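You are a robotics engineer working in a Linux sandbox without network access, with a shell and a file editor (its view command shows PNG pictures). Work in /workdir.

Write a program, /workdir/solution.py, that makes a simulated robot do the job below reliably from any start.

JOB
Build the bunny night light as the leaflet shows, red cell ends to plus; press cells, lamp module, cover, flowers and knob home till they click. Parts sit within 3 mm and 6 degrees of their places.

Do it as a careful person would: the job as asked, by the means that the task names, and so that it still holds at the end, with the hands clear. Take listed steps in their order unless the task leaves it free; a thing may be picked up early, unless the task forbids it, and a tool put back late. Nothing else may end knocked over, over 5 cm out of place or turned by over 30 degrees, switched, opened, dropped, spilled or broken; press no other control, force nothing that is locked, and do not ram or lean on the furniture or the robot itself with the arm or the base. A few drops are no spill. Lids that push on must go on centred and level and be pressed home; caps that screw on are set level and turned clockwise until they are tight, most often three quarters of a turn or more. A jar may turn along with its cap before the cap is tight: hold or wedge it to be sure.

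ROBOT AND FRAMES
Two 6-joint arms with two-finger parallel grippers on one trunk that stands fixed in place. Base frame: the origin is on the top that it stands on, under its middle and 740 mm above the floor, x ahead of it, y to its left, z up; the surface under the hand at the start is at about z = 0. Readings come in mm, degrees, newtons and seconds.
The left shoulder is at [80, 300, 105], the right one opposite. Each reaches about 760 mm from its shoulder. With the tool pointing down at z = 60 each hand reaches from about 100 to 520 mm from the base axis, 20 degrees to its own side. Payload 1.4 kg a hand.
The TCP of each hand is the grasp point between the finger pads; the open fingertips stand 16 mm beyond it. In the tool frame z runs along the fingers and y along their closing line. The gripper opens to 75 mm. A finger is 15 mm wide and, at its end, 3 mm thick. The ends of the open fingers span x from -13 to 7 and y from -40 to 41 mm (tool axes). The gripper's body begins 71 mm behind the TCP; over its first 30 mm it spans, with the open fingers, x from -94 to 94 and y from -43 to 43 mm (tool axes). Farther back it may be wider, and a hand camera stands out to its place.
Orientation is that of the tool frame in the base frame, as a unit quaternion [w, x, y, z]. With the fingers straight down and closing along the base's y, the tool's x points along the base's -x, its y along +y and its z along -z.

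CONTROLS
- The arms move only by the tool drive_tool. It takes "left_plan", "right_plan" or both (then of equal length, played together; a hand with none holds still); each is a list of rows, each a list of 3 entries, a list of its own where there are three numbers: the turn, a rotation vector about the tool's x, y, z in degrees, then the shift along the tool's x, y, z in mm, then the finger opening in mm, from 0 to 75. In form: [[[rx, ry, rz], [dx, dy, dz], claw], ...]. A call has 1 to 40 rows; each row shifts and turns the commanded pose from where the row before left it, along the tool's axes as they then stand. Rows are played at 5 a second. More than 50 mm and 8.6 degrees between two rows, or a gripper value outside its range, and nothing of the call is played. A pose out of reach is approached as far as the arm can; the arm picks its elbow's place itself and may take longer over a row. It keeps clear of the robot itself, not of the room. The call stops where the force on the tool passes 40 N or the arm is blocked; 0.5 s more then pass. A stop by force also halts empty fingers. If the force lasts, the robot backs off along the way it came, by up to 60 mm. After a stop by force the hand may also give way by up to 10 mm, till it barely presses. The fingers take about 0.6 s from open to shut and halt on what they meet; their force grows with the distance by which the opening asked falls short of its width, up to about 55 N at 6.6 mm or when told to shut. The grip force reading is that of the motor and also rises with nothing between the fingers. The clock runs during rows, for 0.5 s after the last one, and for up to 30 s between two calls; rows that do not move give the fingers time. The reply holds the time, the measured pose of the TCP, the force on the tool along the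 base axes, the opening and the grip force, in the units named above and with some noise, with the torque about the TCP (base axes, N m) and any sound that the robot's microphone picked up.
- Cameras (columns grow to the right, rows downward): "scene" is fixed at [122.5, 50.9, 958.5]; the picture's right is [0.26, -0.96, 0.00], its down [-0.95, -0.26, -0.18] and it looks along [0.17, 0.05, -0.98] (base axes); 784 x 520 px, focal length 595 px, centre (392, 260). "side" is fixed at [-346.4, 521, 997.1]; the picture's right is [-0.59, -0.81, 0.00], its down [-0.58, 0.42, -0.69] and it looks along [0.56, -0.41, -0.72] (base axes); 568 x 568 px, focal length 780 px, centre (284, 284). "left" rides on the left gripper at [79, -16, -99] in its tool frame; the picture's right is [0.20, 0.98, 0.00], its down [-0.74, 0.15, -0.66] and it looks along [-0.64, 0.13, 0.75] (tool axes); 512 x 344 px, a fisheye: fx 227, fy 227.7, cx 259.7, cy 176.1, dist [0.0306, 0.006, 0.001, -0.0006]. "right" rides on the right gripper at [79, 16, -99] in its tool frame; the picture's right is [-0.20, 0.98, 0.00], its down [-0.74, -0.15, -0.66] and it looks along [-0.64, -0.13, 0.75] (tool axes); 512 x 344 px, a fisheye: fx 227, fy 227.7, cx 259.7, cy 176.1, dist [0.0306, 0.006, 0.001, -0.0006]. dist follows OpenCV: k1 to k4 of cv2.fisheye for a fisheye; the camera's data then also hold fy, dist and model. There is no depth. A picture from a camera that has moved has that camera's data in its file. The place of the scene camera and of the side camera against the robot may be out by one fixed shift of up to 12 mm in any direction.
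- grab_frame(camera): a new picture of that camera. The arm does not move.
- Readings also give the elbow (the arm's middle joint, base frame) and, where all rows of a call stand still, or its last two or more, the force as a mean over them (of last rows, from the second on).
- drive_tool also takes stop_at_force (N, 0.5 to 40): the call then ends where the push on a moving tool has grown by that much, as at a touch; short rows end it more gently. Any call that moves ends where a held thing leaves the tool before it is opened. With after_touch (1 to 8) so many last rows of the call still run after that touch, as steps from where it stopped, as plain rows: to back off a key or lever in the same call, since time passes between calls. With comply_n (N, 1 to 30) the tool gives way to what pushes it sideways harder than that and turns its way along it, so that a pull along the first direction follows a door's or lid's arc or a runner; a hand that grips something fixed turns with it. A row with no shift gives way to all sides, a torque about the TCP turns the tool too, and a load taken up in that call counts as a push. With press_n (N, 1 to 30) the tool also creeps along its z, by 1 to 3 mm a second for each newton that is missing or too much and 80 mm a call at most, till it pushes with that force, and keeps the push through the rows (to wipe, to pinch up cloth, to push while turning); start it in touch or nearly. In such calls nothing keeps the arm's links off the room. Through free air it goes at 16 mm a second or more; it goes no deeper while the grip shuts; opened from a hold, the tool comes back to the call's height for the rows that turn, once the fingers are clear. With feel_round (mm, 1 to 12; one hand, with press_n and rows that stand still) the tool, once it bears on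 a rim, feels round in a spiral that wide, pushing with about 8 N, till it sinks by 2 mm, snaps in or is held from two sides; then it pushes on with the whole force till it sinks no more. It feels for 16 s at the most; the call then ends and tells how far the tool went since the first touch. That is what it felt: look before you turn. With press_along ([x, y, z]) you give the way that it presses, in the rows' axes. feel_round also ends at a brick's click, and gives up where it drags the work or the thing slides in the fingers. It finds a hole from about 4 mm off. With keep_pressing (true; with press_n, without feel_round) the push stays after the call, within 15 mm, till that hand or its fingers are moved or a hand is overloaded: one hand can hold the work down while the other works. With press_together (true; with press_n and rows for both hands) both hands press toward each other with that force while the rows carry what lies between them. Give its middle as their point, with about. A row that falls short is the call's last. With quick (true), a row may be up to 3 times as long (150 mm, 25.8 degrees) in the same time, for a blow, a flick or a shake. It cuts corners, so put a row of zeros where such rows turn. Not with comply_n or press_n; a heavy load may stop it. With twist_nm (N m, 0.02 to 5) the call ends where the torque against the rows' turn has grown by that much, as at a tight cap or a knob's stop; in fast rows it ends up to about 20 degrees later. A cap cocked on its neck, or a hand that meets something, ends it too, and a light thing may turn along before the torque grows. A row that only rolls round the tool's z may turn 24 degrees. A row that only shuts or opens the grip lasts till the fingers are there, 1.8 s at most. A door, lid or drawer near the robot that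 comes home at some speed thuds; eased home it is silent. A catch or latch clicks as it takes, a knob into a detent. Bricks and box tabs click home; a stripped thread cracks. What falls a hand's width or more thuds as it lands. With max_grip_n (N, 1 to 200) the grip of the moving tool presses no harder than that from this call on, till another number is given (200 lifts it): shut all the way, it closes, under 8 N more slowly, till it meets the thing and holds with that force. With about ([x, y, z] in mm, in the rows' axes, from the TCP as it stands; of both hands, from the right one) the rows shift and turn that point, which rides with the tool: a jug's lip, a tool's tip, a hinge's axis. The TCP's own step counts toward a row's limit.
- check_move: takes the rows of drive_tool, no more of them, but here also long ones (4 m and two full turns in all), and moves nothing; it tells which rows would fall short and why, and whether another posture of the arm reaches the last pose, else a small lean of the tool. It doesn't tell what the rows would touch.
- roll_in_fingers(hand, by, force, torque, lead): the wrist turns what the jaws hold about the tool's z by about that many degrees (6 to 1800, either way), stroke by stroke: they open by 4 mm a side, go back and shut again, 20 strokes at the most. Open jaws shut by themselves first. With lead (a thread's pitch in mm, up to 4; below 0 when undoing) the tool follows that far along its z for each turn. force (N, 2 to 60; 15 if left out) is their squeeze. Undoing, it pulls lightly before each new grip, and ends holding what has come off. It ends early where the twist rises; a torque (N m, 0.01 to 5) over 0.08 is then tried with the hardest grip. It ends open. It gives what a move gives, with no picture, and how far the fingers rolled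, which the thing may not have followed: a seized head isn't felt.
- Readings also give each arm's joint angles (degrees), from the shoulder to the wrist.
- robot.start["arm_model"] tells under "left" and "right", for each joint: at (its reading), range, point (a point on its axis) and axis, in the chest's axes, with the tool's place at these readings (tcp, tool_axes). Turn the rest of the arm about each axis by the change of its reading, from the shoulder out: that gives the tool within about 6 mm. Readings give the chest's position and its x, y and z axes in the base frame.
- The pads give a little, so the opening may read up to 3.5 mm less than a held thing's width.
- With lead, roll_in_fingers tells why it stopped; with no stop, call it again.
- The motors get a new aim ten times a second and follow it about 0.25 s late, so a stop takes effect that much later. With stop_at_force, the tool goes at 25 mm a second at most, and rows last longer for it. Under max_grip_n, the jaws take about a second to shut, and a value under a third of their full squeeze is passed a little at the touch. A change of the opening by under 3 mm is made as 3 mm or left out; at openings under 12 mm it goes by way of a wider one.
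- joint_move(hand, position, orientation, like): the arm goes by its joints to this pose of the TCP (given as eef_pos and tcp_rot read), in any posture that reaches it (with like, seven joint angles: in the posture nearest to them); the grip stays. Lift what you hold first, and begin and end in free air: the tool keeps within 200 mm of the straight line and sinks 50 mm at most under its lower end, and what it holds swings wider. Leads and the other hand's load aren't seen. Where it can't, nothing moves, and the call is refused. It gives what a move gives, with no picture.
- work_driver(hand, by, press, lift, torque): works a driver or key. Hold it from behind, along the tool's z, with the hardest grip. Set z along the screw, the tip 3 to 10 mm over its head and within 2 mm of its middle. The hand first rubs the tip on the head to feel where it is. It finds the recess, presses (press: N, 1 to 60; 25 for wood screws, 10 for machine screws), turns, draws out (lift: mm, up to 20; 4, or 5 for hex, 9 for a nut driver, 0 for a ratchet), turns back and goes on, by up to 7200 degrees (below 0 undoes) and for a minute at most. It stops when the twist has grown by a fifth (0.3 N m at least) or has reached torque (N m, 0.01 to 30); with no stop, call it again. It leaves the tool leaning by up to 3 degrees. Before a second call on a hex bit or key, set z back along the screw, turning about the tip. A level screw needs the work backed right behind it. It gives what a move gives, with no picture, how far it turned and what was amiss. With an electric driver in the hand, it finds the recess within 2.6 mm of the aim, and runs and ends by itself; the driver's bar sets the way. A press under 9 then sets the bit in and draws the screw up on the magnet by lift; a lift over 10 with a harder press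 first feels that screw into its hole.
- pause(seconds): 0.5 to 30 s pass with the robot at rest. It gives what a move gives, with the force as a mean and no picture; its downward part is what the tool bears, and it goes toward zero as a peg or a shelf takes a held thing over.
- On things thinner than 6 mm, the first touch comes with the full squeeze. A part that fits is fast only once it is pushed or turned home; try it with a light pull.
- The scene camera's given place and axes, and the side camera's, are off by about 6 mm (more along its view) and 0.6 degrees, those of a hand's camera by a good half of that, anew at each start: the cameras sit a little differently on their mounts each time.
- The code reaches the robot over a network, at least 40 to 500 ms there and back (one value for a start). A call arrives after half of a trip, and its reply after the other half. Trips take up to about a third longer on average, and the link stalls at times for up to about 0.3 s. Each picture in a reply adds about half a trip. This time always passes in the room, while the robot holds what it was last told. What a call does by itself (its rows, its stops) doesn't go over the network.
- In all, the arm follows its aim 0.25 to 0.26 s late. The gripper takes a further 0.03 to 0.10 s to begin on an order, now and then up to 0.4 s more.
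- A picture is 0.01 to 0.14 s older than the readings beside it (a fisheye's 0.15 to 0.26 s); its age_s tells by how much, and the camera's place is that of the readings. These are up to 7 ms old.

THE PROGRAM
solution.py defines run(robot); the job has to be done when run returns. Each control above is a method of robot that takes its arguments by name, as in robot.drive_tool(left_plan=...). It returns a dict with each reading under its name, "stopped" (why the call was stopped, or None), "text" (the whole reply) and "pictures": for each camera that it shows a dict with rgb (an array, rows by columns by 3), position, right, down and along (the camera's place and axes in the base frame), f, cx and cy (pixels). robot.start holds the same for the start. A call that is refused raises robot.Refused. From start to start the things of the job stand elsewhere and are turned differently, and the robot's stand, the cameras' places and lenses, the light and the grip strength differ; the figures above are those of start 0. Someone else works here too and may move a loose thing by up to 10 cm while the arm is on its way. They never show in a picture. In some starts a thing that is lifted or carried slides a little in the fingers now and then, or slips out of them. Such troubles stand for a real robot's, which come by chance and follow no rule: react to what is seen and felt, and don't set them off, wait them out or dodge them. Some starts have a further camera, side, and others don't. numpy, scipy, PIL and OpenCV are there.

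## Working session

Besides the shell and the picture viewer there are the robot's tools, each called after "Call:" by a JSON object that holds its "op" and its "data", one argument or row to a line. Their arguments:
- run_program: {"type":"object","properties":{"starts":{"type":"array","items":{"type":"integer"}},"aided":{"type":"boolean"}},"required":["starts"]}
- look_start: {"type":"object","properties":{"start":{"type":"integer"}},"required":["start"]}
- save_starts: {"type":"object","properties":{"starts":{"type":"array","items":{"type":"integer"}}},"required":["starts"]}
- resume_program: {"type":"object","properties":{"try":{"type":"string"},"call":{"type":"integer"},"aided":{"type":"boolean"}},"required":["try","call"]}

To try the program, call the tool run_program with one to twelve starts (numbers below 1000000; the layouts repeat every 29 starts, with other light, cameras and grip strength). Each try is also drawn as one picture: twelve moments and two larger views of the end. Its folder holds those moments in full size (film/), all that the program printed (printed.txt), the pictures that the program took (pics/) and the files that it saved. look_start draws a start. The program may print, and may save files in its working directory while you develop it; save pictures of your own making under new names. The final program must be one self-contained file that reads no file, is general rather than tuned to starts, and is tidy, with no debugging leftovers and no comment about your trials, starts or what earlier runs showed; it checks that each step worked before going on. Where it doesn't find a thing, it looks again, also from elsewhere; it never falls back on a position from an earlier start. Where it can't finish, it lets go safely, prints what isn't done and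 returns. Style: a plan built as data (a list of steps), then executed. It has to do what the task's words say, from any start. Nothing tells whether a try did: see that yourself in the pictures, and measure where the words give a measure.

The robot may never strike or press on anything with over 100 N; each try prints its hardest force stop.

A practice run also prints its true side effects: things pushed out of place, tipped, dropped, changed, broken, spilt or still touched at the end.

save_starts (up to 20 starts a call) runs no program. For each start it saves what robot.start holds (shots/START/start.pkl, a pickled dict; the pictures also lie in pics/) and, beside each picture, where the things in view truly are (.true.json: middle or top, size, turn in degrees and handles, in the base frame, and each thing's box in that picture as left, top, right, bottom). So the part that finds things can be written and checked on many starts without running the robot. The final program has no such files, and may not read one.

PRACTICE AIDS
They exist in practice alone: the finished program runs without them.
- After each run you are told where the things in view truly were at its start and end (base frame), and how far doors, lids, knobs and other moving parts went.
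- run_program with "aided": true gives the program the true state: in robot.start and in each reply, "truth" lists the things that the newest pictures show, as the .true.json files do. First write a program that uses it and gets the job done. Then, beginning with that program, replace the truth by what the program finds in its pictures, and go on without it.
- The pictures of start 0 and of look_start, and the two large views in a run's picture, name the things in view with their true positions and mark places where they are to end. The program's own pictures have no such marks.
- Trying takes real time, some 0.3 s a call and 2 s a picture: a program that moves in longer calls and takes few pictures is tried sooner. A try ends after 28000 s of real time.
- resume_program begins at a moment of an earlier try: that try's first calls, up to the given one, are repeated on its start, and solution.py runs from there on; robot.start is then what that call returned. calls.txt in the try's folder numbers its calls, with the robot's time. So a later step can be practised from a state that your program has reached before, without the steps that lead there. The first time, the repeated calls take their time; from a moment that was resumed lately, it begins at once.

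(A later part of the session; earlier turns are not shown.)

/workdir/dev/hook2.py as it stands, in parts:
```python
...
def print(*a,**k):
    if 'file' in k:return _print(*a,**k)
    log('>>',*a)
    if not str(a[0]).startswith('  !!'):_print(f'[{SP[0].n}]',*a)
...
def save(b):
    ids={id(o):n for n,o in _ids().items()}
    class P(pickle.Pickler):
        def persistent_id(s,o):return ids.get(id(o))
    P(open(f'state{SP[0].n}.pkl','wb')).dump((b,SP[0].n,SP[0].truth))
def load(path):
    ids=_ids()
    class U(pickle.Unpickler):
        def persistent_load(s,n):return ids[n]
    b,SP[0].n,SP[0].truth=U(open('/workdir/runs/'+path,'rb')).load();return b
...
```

Call:
{"op": "run_program", "data": {
  "starts": [236,237,238,239,240,241,242,243,244,245,246,247]
}}

```text
start 236: the program ran to its end; ended at 582 s after 234 calls; force stops 0; side effects: none; picture: runs/047_start236/film.png
truly, at the start (base frame, mm): night light base middle [333.0, 78.0, 29.0], turned -94.0 degrees; yellow diffuser middle [367.0, -181.0, 27.0], turned -91.0 degrees; hollow bunny shade middle [287.0, 230.0, 47.0], turned -41.0 degrees; battery cell middle [292.0, -77.0, 16.0], turned -93.0 degrees; battery cell middle [336.0, -79.0, 16.0], turned -93.0 degrees; lamp module middle [302.0, -173.0, 25.0], turned -93.0 degrees; green lamp cover middle [482.0, 384.0, 30.0], turned -1.0 degrees; wooden dimmer knob middle [387.0, -117.0, 18.0], turned -93.0 degrees; pink flower peg middle [445.0, -79.0, 16.0], turned -93.0 degrees; pink flower peg middle [442.0, -134.0, 16.0], turned -93.0 degrees; pink flower peg middle [439.0, -189.0, 16.0], turned -93.0 degrees; night light cover board middle [398.0, 306.0, 5.0], turned -89.0 degrees; night light fittings board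 middle [364.0, -136.0, 6.0], turned -93.0 degrees; night light leaflet middle [648.0, -5.0, 133.0], turned -86.0 degrees
truly, at the end (base frame, mm): night light base middle [333.0, 78.0, 29.0], turned -94.0 degrees; yellow diffuser middle [333.0, 78.0, 64.0], turned -66.0 degrees; hollow bunny shade middle [333.0, 87.0, 98.0], turned -95.0 degrees; battery cell middle [364.0, 76.0, 25.0], turned -94.0 degrees; battery cell middle [302.0, 80.0, 25.0], turned -94.0 degrees; lamp module middle [333.0, 78.0, 39.0], turned 86.0 degrees; green lamp cover middle [333.0, 78.0, 37.0], turned -95.0 degrees; wooden dimmer knob middle [295.0, 33.0, 56.0], turned -131.0 degrees; pink flower peg middle [301.0, 133.0, 53.0], turned -94.0 degrees; pink flower peg middle [291.0, 100.0, 53.0], turned -153.0 degrees; pink flower peg middle [289.0, 67.0, 53.0], turned -94.0 degrees; night light cover board middle [398.0, 306.0, 5.0], turned -89.0 degrees; night light fittings board middle [363.0, -136.0, 6.0], turned -93.0 degrees
The night light is built.

start 237: the program ran to its end; ended at 568 s after 236 calls; force stops 0; side effects: none; picture: runs/047_start237/film.png
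truly, at the start (base frame, mm): night light base middle [287.0, 31.0, 29.0], turned -87.0 degrees; yellow diffuser middle [345.0, -217.0, 27.0], turned -91.0 degrees; hollow bunny shade middle [177.0, 149.0, 38.0], turned 169.0 degrees; battery cell middle [271.0, -113.0, 16.0], turned -93.0 degrees; battery cell middle [316.0, -115.0, 16.0], turned -93.0 degrees; lamp module middle [281.0, -209.0, 25.0], turned -93.0 degrees; green lamp cover middle [374.0, 236.0, 32.0], turned -88.0 degrees; wooden dimmer knob middle [366.0, -153.0, 18.0], turned -93.0 degrees; pink flower peg middle [424.0, -116.0, 16.0], turned -93.0 degrees; pink flower peg middle [421.0, -171.0, 16.0], turned -93.0 degrees; pink flower peg middle [418.0, -226.0, 16.0], turned -93.0 degrees; night light cover board middle [324.0, 235.0, 5.0], turned -88.0 degrees; night light fittings board middle [343.0, -172.0, 6.0], turned -93.0 degrees; night light leaflet middle [589.0, 13.0, 133.0], turned -85.0 degrees
truly, at the end (base frame, mm): night light base middle [286.0, 32.0, 29.0], turned -87.0 degrees; yellow diffuser middle [286.0, 32.0, 64.0], turned 35.0 degrees; hollow bunny shade middle [284.0, 41.0, 98.0], turned -87.0 degrees; battery cell middle [255.0, 30.0, 25.0], turned -87.0 degrees; battery cell middle [317.0, 33.0, 25.0], turned -87.0 degrees; lamp module middle [286.0, 32.0, 39.0], turned -87.0 degrees; green lamp cover middle [286.0, 32.0, 37.0], turned -87.0 degrees; wooden dimmer knob middle [255.0, -18.0, 56.0], turned -126.0 degrees; pink flower peg middle [242.0, 48.0, 53.0], turned -87.0 degrees; pink flower peg middle [244.0, 15.0, 53.0], turned -27.0 degrees; pink flower peg middle [247.0, 82.0, 53.0], turned -27.0 degrees; night light cover board middle [324.0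, 235.0, 5.0], turned -88.0 degrees; night light fittings board middle [345.0, -171.0, 6.0], turned -93.0 degrees
The night light is built.

start 238: the program ran to its end; ended at 562 s after 234 calls; force stops 0; side effects: none; picture: runs/047_start238/film.png
truly, at the start (base frame, mm): night light base middle [302.0, 78.0, 29.0], turned -128.0 degrees; yellow diffuser middle [174.0, -158.0, 27.0], turned -126.0 degrees; hollow bunny shade middle [312.0, 249.0, 43.0], turned 160.0 degrees; battery cell middle [173.0, -30.0, 16.0], turned -128.0 degrees; battery cell middle [208.0, -58.0, 16.0], turned -128.0 degrees; lamp module middle [126.0, -114.0, 25.0], turned -128.0 degrees; green lamp cover middle [514.0, 185.0, 32.0], turned -131.0 degrees; wooden dimmer knob middle [228.0, -118.0, 18.0], turned -128.0 degrees; pink flower peg middle [296.0, -121.0, 16.0], turned -128.0 degrees; pink flower peg middle [262.0, -164.0, 16.0], turned -128.0 degrees; pink flower peg middle [228.0, -207.0, 16.0], turned -128.0 degrees; night light cover board middle [477.0, 218.0, 5.0], turned -131.0 degrees; night light fittings board middle [198.0, -120.0, 6.0], turned -128.0 degrees; night light leaflet middle [533.0, -137.0, 133.0], turned -126.0 degrees
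truly, at the end (base frame, mm): night light base middle [303.0, 79.0, 29.0], turned -128.0 degrees; yellow diffuser middle [303.0, 79.0, 64.0], turned -130.0 degrees; hollow bunny shade middle [310.0, 86.0, 98.0], turned -130.0 degrees; battery cell middle [327.0, 59.0, 25.0], turned -128.0 degrees; battery cell middle [278.0, 98.0, 25.0], turned -128.0 degrees; lamp module middle [303.0, 79.0, 39.0], turned -128.0 degrees; green lamp cover middle [303.0, 79.0, 37.0], turned -128.0 degrees; wooden dimmer knob middle [246.0, 62.0, 56.0], turned -140.0 degrees; pink flower peg middle [306.0, 142.0, 53.0], turned 111.0 degrees; pink flower peg middle [281.0, 120.0, 53.0], turned -127.0 degrees; pink flower peg middle [260.0, 94.0, 53.0], turned -70.0 degrees; night light fittings board middle [198.0, -120.0, 6.0], turned -128.0 degrees; night light cover board middle [477.0, 218.0, 5.0], turned -131.0 degrees
The night light is built.

start 239: the program ran to its end; ended at 746 s after 293 calls; force stops 0; side effects: none; picture: runs/047_start239/film.png
truly, at the start (base frame, mm): night light base middle [260.0, 7.0, 29.0], turned 105.0 degrees; yellow diffuser middle [387.0, -229.0, 27.0], turned -81.0 degrees; hollow bunny shade middle [273.0, 186.0, 47.0], turned 101.0 degrees; battery cell middle [296.0, -139.0, 16.0], turned -83.0 degrees; battery cell middle [340.0, -134.0, 16.0], turned -83.0 degrees; lamp module middle [322.0, -232.0, 25.0], turned -83.0 degrees; green lamp cover middle [385.0, 254.0, 32.0], turned -83.0 degrees; wooden dimmer knob middle [396.0, -163.0, 18.0], turned -83.0 degrees; pink flower peg middle [447.0, -116.0, 16.0], turned -83.0 degrees; pink flower peg middle [453.0, -171.0, 16.0], turned -83.0 degrees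; pink flower peg middle [460.0, -226.0, 16.0], turned -83.0 degrees; night light cover board middle [336.0, 248.0, 5.0], turned -83.0 degrees; night light fittings board middle [377.0, -185.0, 6.0], turned -83.0 degrees; night light leaflet middle [628.0, 36.0, 133.0], turned -90.0 degrees
truly, at the end (base frame, mm): night light base middle [259.0, 7.0, 29.0], turned 104.0 degrees; yellow diffuser middle [260.0, 8.0, 64.0], turned -16.0 degrees; hollow bunny shade middle [262.0, -1.0, 98.0], turned 104.0 degrees; battery cell middle [289.0, 15.0, 25.0], turned 104.0 degrees; battery cell middle [229.0, 0.0, 25.0], turned 105.0 degrees; lamp module middle [259.0, 7.0, 39.0], turned -75.0 degrees; green lamp cover middle [259.0, 7.0, 37.0], turned 104.0 degrees; wooden dimmer knob middle [280.0, 62.0, 56.0], turned 81.0 degrees; pink flower peg middle [297.0, 32.0, 53.0], turned -75.0 degrees; pink flower peg middle [306.0, 0.0, 53.0], turned -76.0 degrees; pink flower peg middle [307.0, -34.0, 53.0], turned 165.0 degrees; night light cover board middle [336.0, 248.0, 5.0], turned -83.0 degrees; night light fittings board middle [376.0, -185.0, 6.0], turned -83.0 degrees
diffuser: the diffuser is not where it was
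bunny: the bunny does not sit in its place
The night light is built.

start 240: the program ran to its end; ended at 607 s after 212 calls; force stops 0; side effects: none; picture: runs/047_start240/film.png
truly, at the start (base frame, mm): night light base middle [239.0, 96.0, 29.0], turned -97.0 degrees; yellow diffuser middle [296.0, -161.0, 27.0], turned -85.0 degrees; hollow bunny shade middle [235.0, 368.0, 47.0], turned 91.0 degrees; battery cell middle [210.0, -66.0, 16.0], turned -87.0 degrees; battery cell middle [255.0, -63.0, 16.0], turned -87.0 degrees; lamp module middle [231.0, -160.0, 25.0], turned -87.0 degrees; green lamp cover middle [349.0, 354.0, 32.0], turned -80.0 degrees; wooden dimmer knob middle [309.0, -95.0, 18.0], turned -87.0 degrees; pink flower peg middle [362.0, -52.0, 16.0], turned -87.0 degrees; pink flower peg middle [366.0, -106.0, 16.0], turned -87.0 degrees; pink flower peg middle [369.0, -161.0, 16.0], turned -87.0 degrees; night light cover board middle [290.0, 318.0, 5.0], turned -91.0 degrees; night light leaflet middle [582.0, 166.0, 133.0], turned -92.0 degrees; night light fittings board middle [288.0, -116.0, 6.0], turned -87.0 degrees
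truly, at the end (base frame, mm): night light base middle [239.0, 96.0, 29.0], turned -97.0 degrees; yellow diffuser middle [240.0, 96.0, 64.0], turned 22.0 degrees; hollow bunny shade middle [241.0, 105.0, 98.0], turned -98.0 degrees; battery cell middle [270.0, 92.0, 25.0], turned -97.0 degrees; battery cell middle [209.0, 100.0, 25.0], turned -97.0 degrees; lamp module middle [240.0, 96.0, 39.0], turned 83.0 degrees; green lamp cover middle [239.0, 96.0, 37.0], turned -97.0 degrees; wooden dimmer knob middle [200.0, 53.0, 56.0], turned -119.0 degrees; pink flower peg middle [210.0, 152.0, 53.0], turned -96.0 degrees; pink flower peg middle [199.0, 120.0, 53.0], turned -96.0 degrees; pink flower peg middle [195.0, 87.0, 53.0], turned -97.0 degrees; night light cover board middle [290.0, 318.0, 5.0], turned -91.0 degrees; night light fittings board middle [287.0, -116.0, 6.0], turned -86.0 degrees
The night light is built.

start 241: the program ran to its end; ended at 624 s after 248 calls; force stops 0; side effects: none; picture: runs/047_start241/film.png
truly, at the start (base frame, mm): night light base middle [293.0, 50.0, 29.0], turned -81.0 degrees; yellow diffuser middle [360.0, -199.0, 27.0], turned -85.0 degrees; hollow bunny shade middle [258.0, 243.0, 47.0], turned -83.0 degrees; battery cell middle [274.0, -104.0, 16.0], turned -86.0 degrees; battery cell middle [319.0, -101.0, 16.0], turned -86.0 degrees; lamp module middle [295.0, -198.0, 25.0], turned -86.0 degrees; green lamp cover middle [396.0, 243.0, 32.0], turned 97.0 degrees; wooden dimmer knob middle [373.0, -133.0, 18.0], turned -86.0 degrees; pink flower peg middle [427.0, -89.0, 16.0], turned -86.0 degrees; pink flower peg middle [430.0, -144.0, 16.0], turned -86.0 degrees; pink flower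 peg middle [434.0, -199.0, 16.0], turned -86.0 degrees; night light cover board middle [341.0, 276.0, 5.0], turned -88.0 degrees; night light fittings board middle [353.0, -154.0, 6.0], turned -86.0 degrees; night light leaflet middle [588.0, -4.0, 133.0], turned -87.0 degrees
truly, at the end (base frame, mm): night light base middle [292.0, 50.0, 29.0], turned -81.0 degrees; yellow diffuser middle [293.0, 50.0, 64.0], turned 69.0 degrees; hollow bunny shade middle [291.0, 60.0, 98.0], turned -81.0 degrees; battery cell middle [262.0, 46.0, 25.0], turned -81.0 degrees; battery cell middle [323.0, 55.0, 25.0], turned -82.0 degrees; lamp module middle [293.0, 50.0, 39.0], turned -81.0 degrees; green lamp cover middle [292.0, 50.0, 37.0], turned -81.0 degrees; wooden dimmer knob middle [266.0, -2.0, 56.0], turned -109.0 degrees; pink flower peg middle [247.0, 63.0, 53.0], turned -82.0 degrees; pink flower peg middle [252.0, 30.0, 53.0], turned -83.0 degrees; pink flower peg middle [249.0, 96.0, 53.0], turned -21.0 degrees; night light cover board middle [341.0, 276.0, 5.0], turned -88.0 degrees; night light fittings board middle [353.0, -154.0, 6.0], turned -86.0 degrees
The night light is built.

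start 242: the program ran to its end; ended at 639 s after 255 calls; force stops 0; side effects: none; picture: runs/047_start242/film.png
truly, at the start (base frame, mm): night light base middle [378.0, 32.0, 29.0], turned -27.0 degrees; yellow diffuser middle [351.0, -235.0, 27.0], turned -90.0 degrees; hollow bunny shade middle [307.0, 302.0, 47.0], turned 69.0 degrees; battery cell middle [275.0, -132.0, 16.0], turned -92.0 degrees; battery cell middle [320.0, -133.0, 16.0], turned -92.0 degrees; lamp module middle [286.0, -227.0, 25.0], turned -92.0 degrees; green lamp cover middle [423.0, 304.0, 32.0], turned 87.0 degrees; wooden dimmer knob middle [371.0, -170.0, 18.0], turned -92.0 degrees; pink flower peg middle [428.0, -132.0, 16.0], turned -92.0 degrees; pink flower peg middle [426.0, -187.0, 16.0], turned -92.0 degrees; pink flower peg middle [424.0, -242.0, 16.0], turned -92.0 degrees; night light cover board middle [358.0, 248.0, 5.0], turned -91.0 degrees; night light fittings board middle [348.0, -189.0, 6.0], turned -92.0 degrees; night light leaflet middle [639.0, 137.0, 133.0], turned -90.0 degrees
truly, at the end (base frame, mm): night light base middle [378.0, 32.0, 29.0], turned -27.0 degrees; yellow diffuser middle [379.0, 31.0, 64.0], turned -88.0 degrees; hollow bunny shade middle [370.0, 35.0, 98.0], turned -29.0 degrees; battery cell middle [364.0, 4.0, 25.0], turned -27.0 degrees; battery cell middle [392.0, 59.0, 25.0], turned -27.0 degrees; lamp module middle [378.0, 32.0, 39.0], turned 153.0 degrees; green lamp cover middle [378.0, 32.0, 37.0], turned -27.0 degrees; wooden dimmer knob middle [405.0, -20.0, 56.0], turned 180.0 degrees; pink flower peg middle [342.0, 2.0, 53.0], turned -27.0 degrees; pink flower peg middle [371.0,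 -13.0, 53.0], turned -26.0 degrees; pink flower peg middle [316.0, 23.0, 53.0], turned 32.0 degrees; night light cover board middle [358.0, 248.0, 5.0], turned -91.0 degrees; night light fittings board middle [348.0, -190.0, 6.0], turned -92.0 degrees
The night light is built.

start 243: the program ran to its end; ended at 642 s after 236 calls; force stops 0; side effects: none; picture: runs/047_start243/film.png
truly, at the start (base frame, mm): night light base middle [245.0, 104.0, 29.0], turned -92.0 degrees; yellow diffuser middle [287.0, -162.0, 27.0], turned -92.0 degrees; hollow bunny shade middle [157.0, 248.0, 44.0], turned 174.0 degrees; battery cell middle [213.0, -57.0, 16.0], turned -94.0 degrees; battery cell middle [258.0, -59.0, 16.0], turned -94.0 degrees; lamp module middle [222.0, -152.0, 25.0], turned -94.0 degrees; green lamp cover middle [380.0, 413.0, 30.0], turned -1.0 degrees; wooden dimmer knob middle [308.0, -98.0, 18.0], turned -94.0 degrees; pink flower peg middle [366.0, -61.0, 16.0], turned -94.0 degrees; pink flower peg middle [363.0, -116.0, 16.0], turned -94.0 degrees; pink flower peg middle [359.0, -171.0, 16.0], turned -94.0 degrees; night light cover board middle [313.0, 319.0, 5.0], turned -98.0 degrees; night light fittings board middle [285.0, -116.0, 6.0], turned -94.0 degrees; night light leaflet middle [567.0, 113.0, 133.0], turned -94.0 degrees
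truly, at the end (base frame, mm): night light base middle [245.0, 104.0, 29.0], turned -92.0 degrees; yellow diffuser middle [246.0, 104.0, 64.0], turned -61.0 degrees; hollow bunny shade middle [245.0, 115.0, 98.0], turned -90.0 degrees; battery cell middle [276.0, 103.0, 25.0], turned -91.0 degrees; battery cell middle [214.0, 105.0, 25.0], turned -92.0 degrees; lamp module middle [245.0, 104.0, 39.0], turned 88.0 degrees; green lamp cover middle [245.0, 104.0, 37.0], turned -92.0 degrees; wooden dimmer knob middle [209.0, 57.0, 56.0], turned -132.0 degrees; pink flower peg middle [211.0, 157.0, 53.0], turned -91.0 degrees; pink flower peg middle [203.0, 124.0, 53.0], turned -91.0 degrees; pink flower peg middle [201.0, 91.0, 53.0], turned 28.0 degrees; night light cover board middle [313.0, 319.0, 5.0], turned -98.0 degrees; night light fittings board middle [284.0, -116.0, 6.0], turned -94.0 degrees
The night light is built.

start 244: the program ran to its end; ended at 662 s after 264 calls; force stops 0; side effects: none; picture: runs/047_start244/film.png
truly, at the start (base frame, mm): night light base middle [299.0, 8.0, 29.0], turned -91.0 degrees; yellow diffuser middle [340.0, -257.0, 27.0], turned -89.0 degrees; hollow bunny shade middle [415.0, 314.0, 47.0], turned -66.0 degrees; battery cell middle [262.0, -156.0, 16.0], turned -91.0 degrees; battery cell middle [306.0, -157.0, 16.0], turned -91.0 degrees; lamp module middle [275.0, -251.0, 25.0], turned -91.0 degrees; green lamp cover middle [401.0, 167.0, 32.0], turned 1.0 degrees; wooden dimmer knob middle [358.0, -193.0, 18.0], turned -91.0 degrees; pink flower peg middle [415.0, -154.0, 16.0], turned -91.0 degrees; pink flower peg middle [414.0, -209.0, 16.0], turned -91.0 degrees; pink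 flower peg middle [413.0, -263.0, 16.0], turned -91.0 degrees; night light cover board middle [355.0, 221.0, 5.0], turned -87.0 degrees; night light fittings board middle [336.0, -212.0, 6.0], turned -91.0 degrees; night light leaflet middle [619.0, 4.0, 133.0], turned -89.0 degrees
truly, at the end (base frame, mm): night light base middle [299.0, 9.0, 29.0], turned -91.0 degrees; yellow diffuser middle [300.0, 9.0, 64.0], turned 15.0 degrees; hollow bunny shade middle [300.0, 18.0, 98.0], turned -91.0 degrees; battery cell middle [268.0, 9.0, 25.0], turned -91.0 degrees; battery cell middle [330.0, 8.0, 25.0], turned -92.0 degrees; lamp module middle [299.0, 9.0, 39.0], turned -90.0 degrees; green lamp cover middle [299.0, 9.0, 37.0], turned -91.0 degrees; wooden dimmer knob middle [265.0, -39.0, 56.0], turned -93.0 degrees; pink flower peg middle [256.0, 29.0, 53.0], turned -33.0 degrees; pink flower peg middle [256.0, -5.0, 53.0], turned -31.0 degrees; pink flower peg middle [264.0, 61.0, 53.0], turned -152.0 degrees; night light fittings board middle [336.0, -212.0, 6.0], turned -91.0 degrees; night light cover board middle [355.0, 221.0, 5.0], turned -87.0 degrees
knob: the knob is not where it was
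diffuser: the diffuser slipped out of the fingers
The night light is built.

start 245: the program ran to its end; ended at 574 s after 237 calls; force stops 0; side effects: none; picture: runs/047_start245/film.png
truly, at the start (base frame, mm): night light base middle [308.0, -14.0, 29.0], turned -94.0 degrees; yellow diffuser middle [342.0, -287.0, 27.0], turned -92.0 degrees; hollow bunny shade middle [268.0, 351.0, 19.0], turned 17.0 degrees; battery cell middle [269.0, -183.0, 16.0], turned -93.0 degrees; battery cell middle [314.0, -185.0, 16.0], turned -93.0 degrees; lamp module middle [278.0, -278.0, 25.0], turned -93.0 degrees; green lamp cover middle [288.0, 142.0, 32.0], turned -180.0 degrees; wooden dimmer knob middle [363.0, -223.0, 18.0], turned -93.0 degrees; pink flower peg middle [422.0, -187.0, 16.0], turned -93.0 degrees; pink flower peg middle [418.0, -242.0, 16.0], turned -93.0 degrees; pink flower peg middle [415.0, -297.0, 16.0], turned -93.0 degrees; night light fittings board middle [340.0, -242.0, 6.0], turned -93.0 degrees; night light cover board middle [372.0, 187.0, 5.0], turned -87.0 degrees; night light leaflet middle [627.0, -161.0, 133.0], turned -91.0 degrees
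truly, at the end (base frame, mm): night light base middle [308.0, -14.0, 29.0], turned -95.0 degrees; yellow diffuser middle [309.0, -13.0, 64.0], turned -126.0 degrees; hollow bunny shade middle [310.0, -3.0, 98.0], turned -95.0 degrees; battery cell middle [339.0, -16.0, 25.0], turned -94.0 degrees; battery cell middle [277.0, -11.0, 25.0], turned -94.0 degrees; lamp module middle [308.0, -14.0, 39.0], turned -94.0 degrees; green lamp cover middle [308.0, -14.0, 37.0], turned -95.0 degrees; wooden dimmer knob middle [271.0, -59.0, 56.0], turned -125.0 degrees; pink flower peg middle [267.0, 9.0, 53.0], turned -36.0 degrees; pink flower peg middle [264.0, -24.0, 53.0], turned -36.0 degrees; pink flower peg middle [277.0, 41.0, 53.0], turned -155.0 degrees; night light fittings board middle [341.0, -242.0, 6.0], turned -94.0 degrees; night light cover board middle [372.0, 187.0, 5.0], turned -87.0 degrees
The night light is built.

start 246: the program ran to its end; ended at 635 s after 226 calls; force stops 0; side effects: none; picture: runs/047_start246/film.png
truly, at the start (base frame, mm): night light base middle [284.0, 49.0, 29.0], turned -91.0 degrees; yellow diffuser middle [338.0, -229.0, 27.0], turned -90.0 degrees; hollow bunny shade middle [180.0, 197.0, 43.0], turned 154.0 degrees; battery cell middle [262.0, -126.0, 16.0], turned -92.0 degrees; battery cell middle [307.0, -128.0, 16.0], turned -92.0 degrees; lamp module middle [274.0, -222.0, 25.0], turned -92.0 degrees; green lamp cover middle [390.0, 276.0, 32.0], turned -79.0 degrees; wooden dimmer knob middle [358.0, -165.0, 18.0], turned -92.0 degrees; pink flower peg middle [415.0, -127.0, 16.0], turned -92.0 degrees; pink flower peg middle [413.0, -182.0, 16.0], turned -92.0 degrees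; pink flower peg middle [411.0, -237.0, 16.0], turned -92.0 degrees; night light cover board middle [326.0, 242.0, 5.0], turned -91.0 degrees; night light fittings board middle [335.0, -184.0, 6.0], turned -92.0 degrees; night light leaflet middle [612.0, -21.0, 133.0], turned -93.0 degrees
truly, at the end (base frame, mm): night light base middle [284.0, 49.0, 29.0], turned -91.0 degrees; yellow diffuser middle [283.0, 49.0, 64.0], turned 59.0 degrees; hollow bunny shade middle [283.0, 58.0, 98.0], turned -91.0 degrees; battery cell middle [315.0, 49.0, 25.0], turned -90.0 degrees; lamp module middle [284.0, 49.0, 39.0], turned 90.0 degrees; green lamp cover middle [284.0, 49.0, 37.0], turned -91.0 degrees; wooden dimmer knob middle [250.0, 1.0, 56.0], turned -122.0 degrees; pink flower peg middle [241.0, 68.0, 53.0], turned -150.0 degrees; pink flower peg middle [241.0, 35.0, 53.0], turned -30.0 degrees; pink flower peg middle [249.0, 101.0, 53.0], turned -90.0 degrees; night light cover board middle [326.0, 242.0, 5.0], turned -91.0 degrees; night light fittings board middle [335.0, -184.0, 6.0], turned -92.0 degrees
The night light is built.

start 247: the program ran to its end; ended at 640 s after 227 calls; force stops 0; side effects: none; picture: runs/047_start247/film.png
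truly, at the start (base frame, mm): night light base middle [326.0, 57.0, 29.0], turned -88.0 degrees; yellow diffuser middle [388.0, -197.0, 27.0], turned -87.0 degrees; hollow bunny shade middle [281.0, 298.0, 47.0], turned 43.0 degrees; battery cell middle [306.0, -99.0, 16.0], turned -88.0 degrees; battery cell middle [350.0, -98.0, 16.0], turned -88.0 degrees; lamp module middle [323.0, -194.0, 25.0], turned -88.0 degrees; green lamp cover middle [444.0, 256.0, 32.0], turned -83.0 degrees; wooden dimmer knob middle [403.0, -131.0, 18.0], turned -88.0 degrees; pink flower peg middle [458.0, -90.0, 16.0], turned -88.0 degrees; pink flower peg middle [460.0, -145.0, 16.0], turned -88.0 degrees; pink flower peg middle [461.0, -200.0, 16.0], turned -88.0 degrees; night light cover board middle [367.0, 258.0, 5.0], turned -87.0 degrees; night light fittings board middle [382.0, -152.0, 6.0], turned -88.0 degrees; night light leaflet middle [649.0, -37.0, 133.0], turned -83.0 degrees
truly, at the end (base frame, mm): night light base middle [326.0, 56.0, 29.0], turned -88.0 degrees; yellow diffuser middle [326.0, 56.0, 64.0], turned 152.0 degrees; hollow bunny shade middle [327.0, 66.0, 98.0], turned -89.0 degrees; battery cell middle [295.0, 54.0, 25.0], turned -88.0 degrees; battery cell middle [357.0, 57.0, 25.0], turned -88.0 degrees; lamp module middle [326.0, 55.0, 39.0], turned -87.0 degrees; green lamp cover middle [326.0, 56.0, 37.0], turned -87.0 degrees; wooden dimmer knob middle [294.0, 6.0, 56.0], turned -113.0 degrees; pink flower peg middle [288.0, 106.0, 53.0], turned -148.0 degrees; pink flower peg middle [284.0, 40.0, 53.0], turned -87.0 degrees; pink flower peg middle [282.0, 72.0, 53.0], turned -28.0 degrees; night light cover board middle [367.0, 258.0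, 5.0], turned -87.0 degrees; night light fittings board middle [383.0, -152.0, 6.0], turned -89.0 degrees
bunny: the bunny is not where it was
The night light is built.
```

View /workdir/runs/047_start246/film.png

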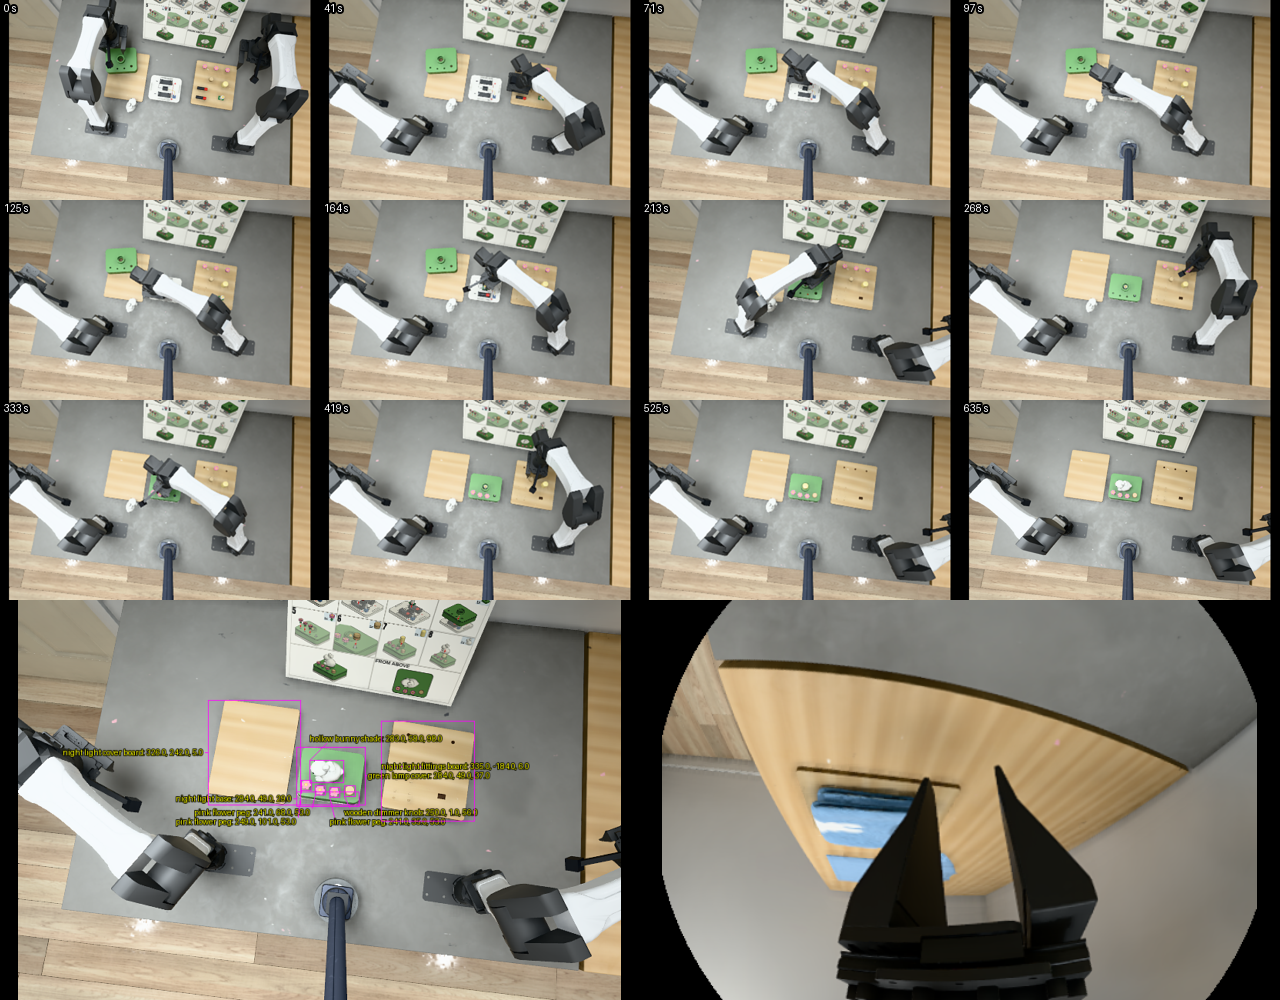

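View /workdir/runs/047_start244/film.png

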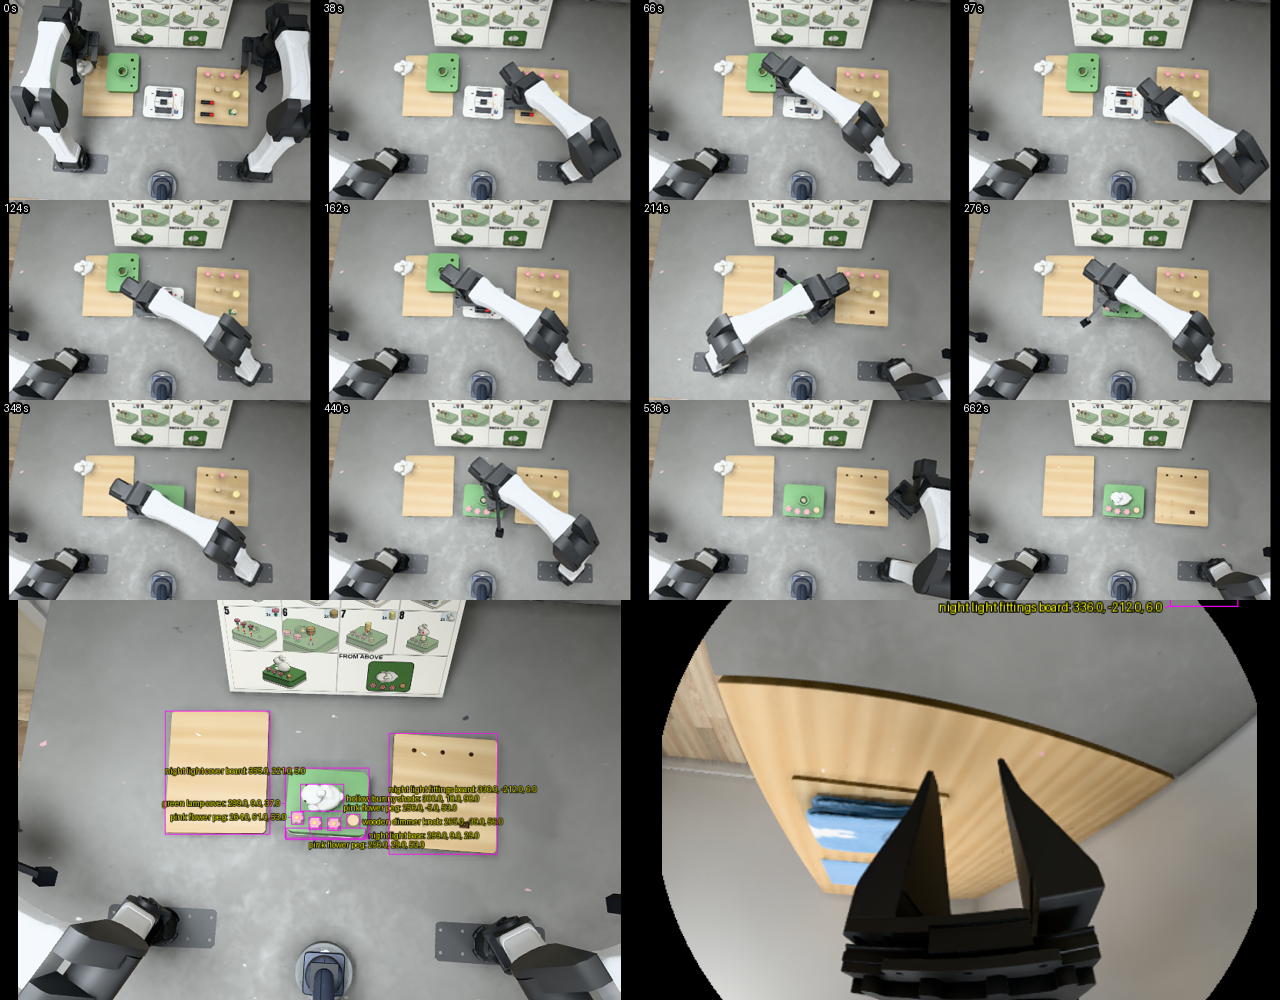

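View /workdir/runs/047_start239/film.png

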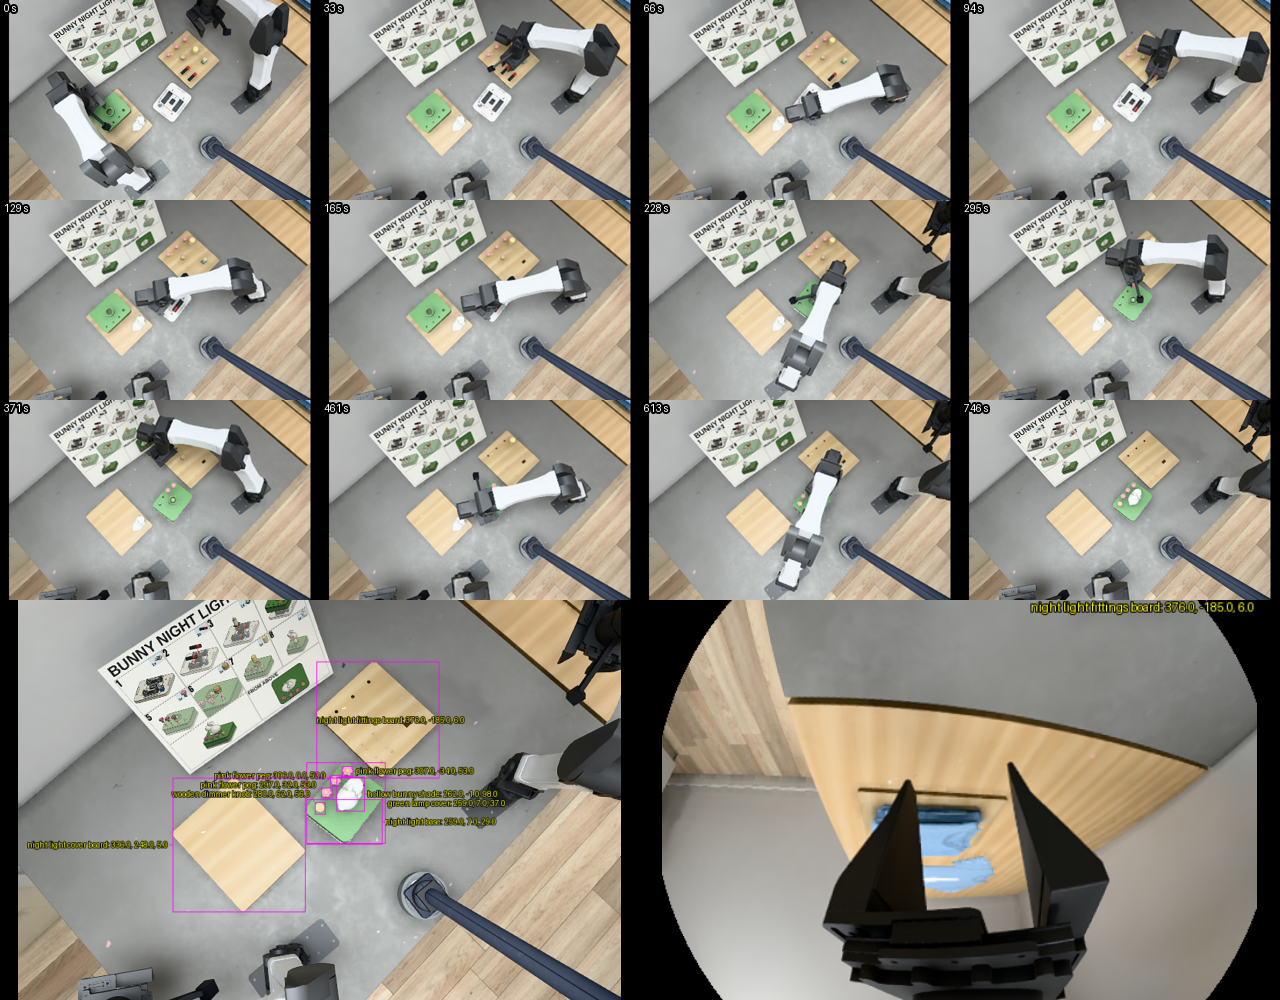

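```bash
cd /workdir/dev && ./q <<'E'
import glob,json,numpy as np
from PIL import Image
rows=[]
for s,c in ((239,(380,-185,10)),(244,(340,-212,10)),(247,(300,280,10))):
    fs=sorted(glob.glob(f'../runs/047_start{s}/pics/*_scene.png'));print(s,[f[-13:] for f in fs])
    ims=[]
    for f in fs[1:4] if len(fs)>3 else fs[-2:]:
        p=json.load(open(f[:-3]+'json'));d=np.array(c)-p['position'];z=d@p['along'];u=p['cx']+p['f']*(d@p['right'])/z;v=p['cy']+p['f']*(d@p['down'])/z
        ims.append(np.array(Image.open(f).convert('RGB').crop((int(u-100),int(v-100),int(u-100)+200,int(v-100)+200)).resize((320,320),Image.BICUBIC)))
    while len(ims)<3:ims.append(0*ims[0])
    rows.append(np.hstack(ims))
Image.fromarray(np.vstack(rows)).save('v.png')
E
```

```text
239 ['000_scene.png', '004_scene.png']
244 ['000_scene.png', '004_scene.png', '203_scene.png', '235_scene.png']
247 ['000_scene.png', '004_scene.png']
```

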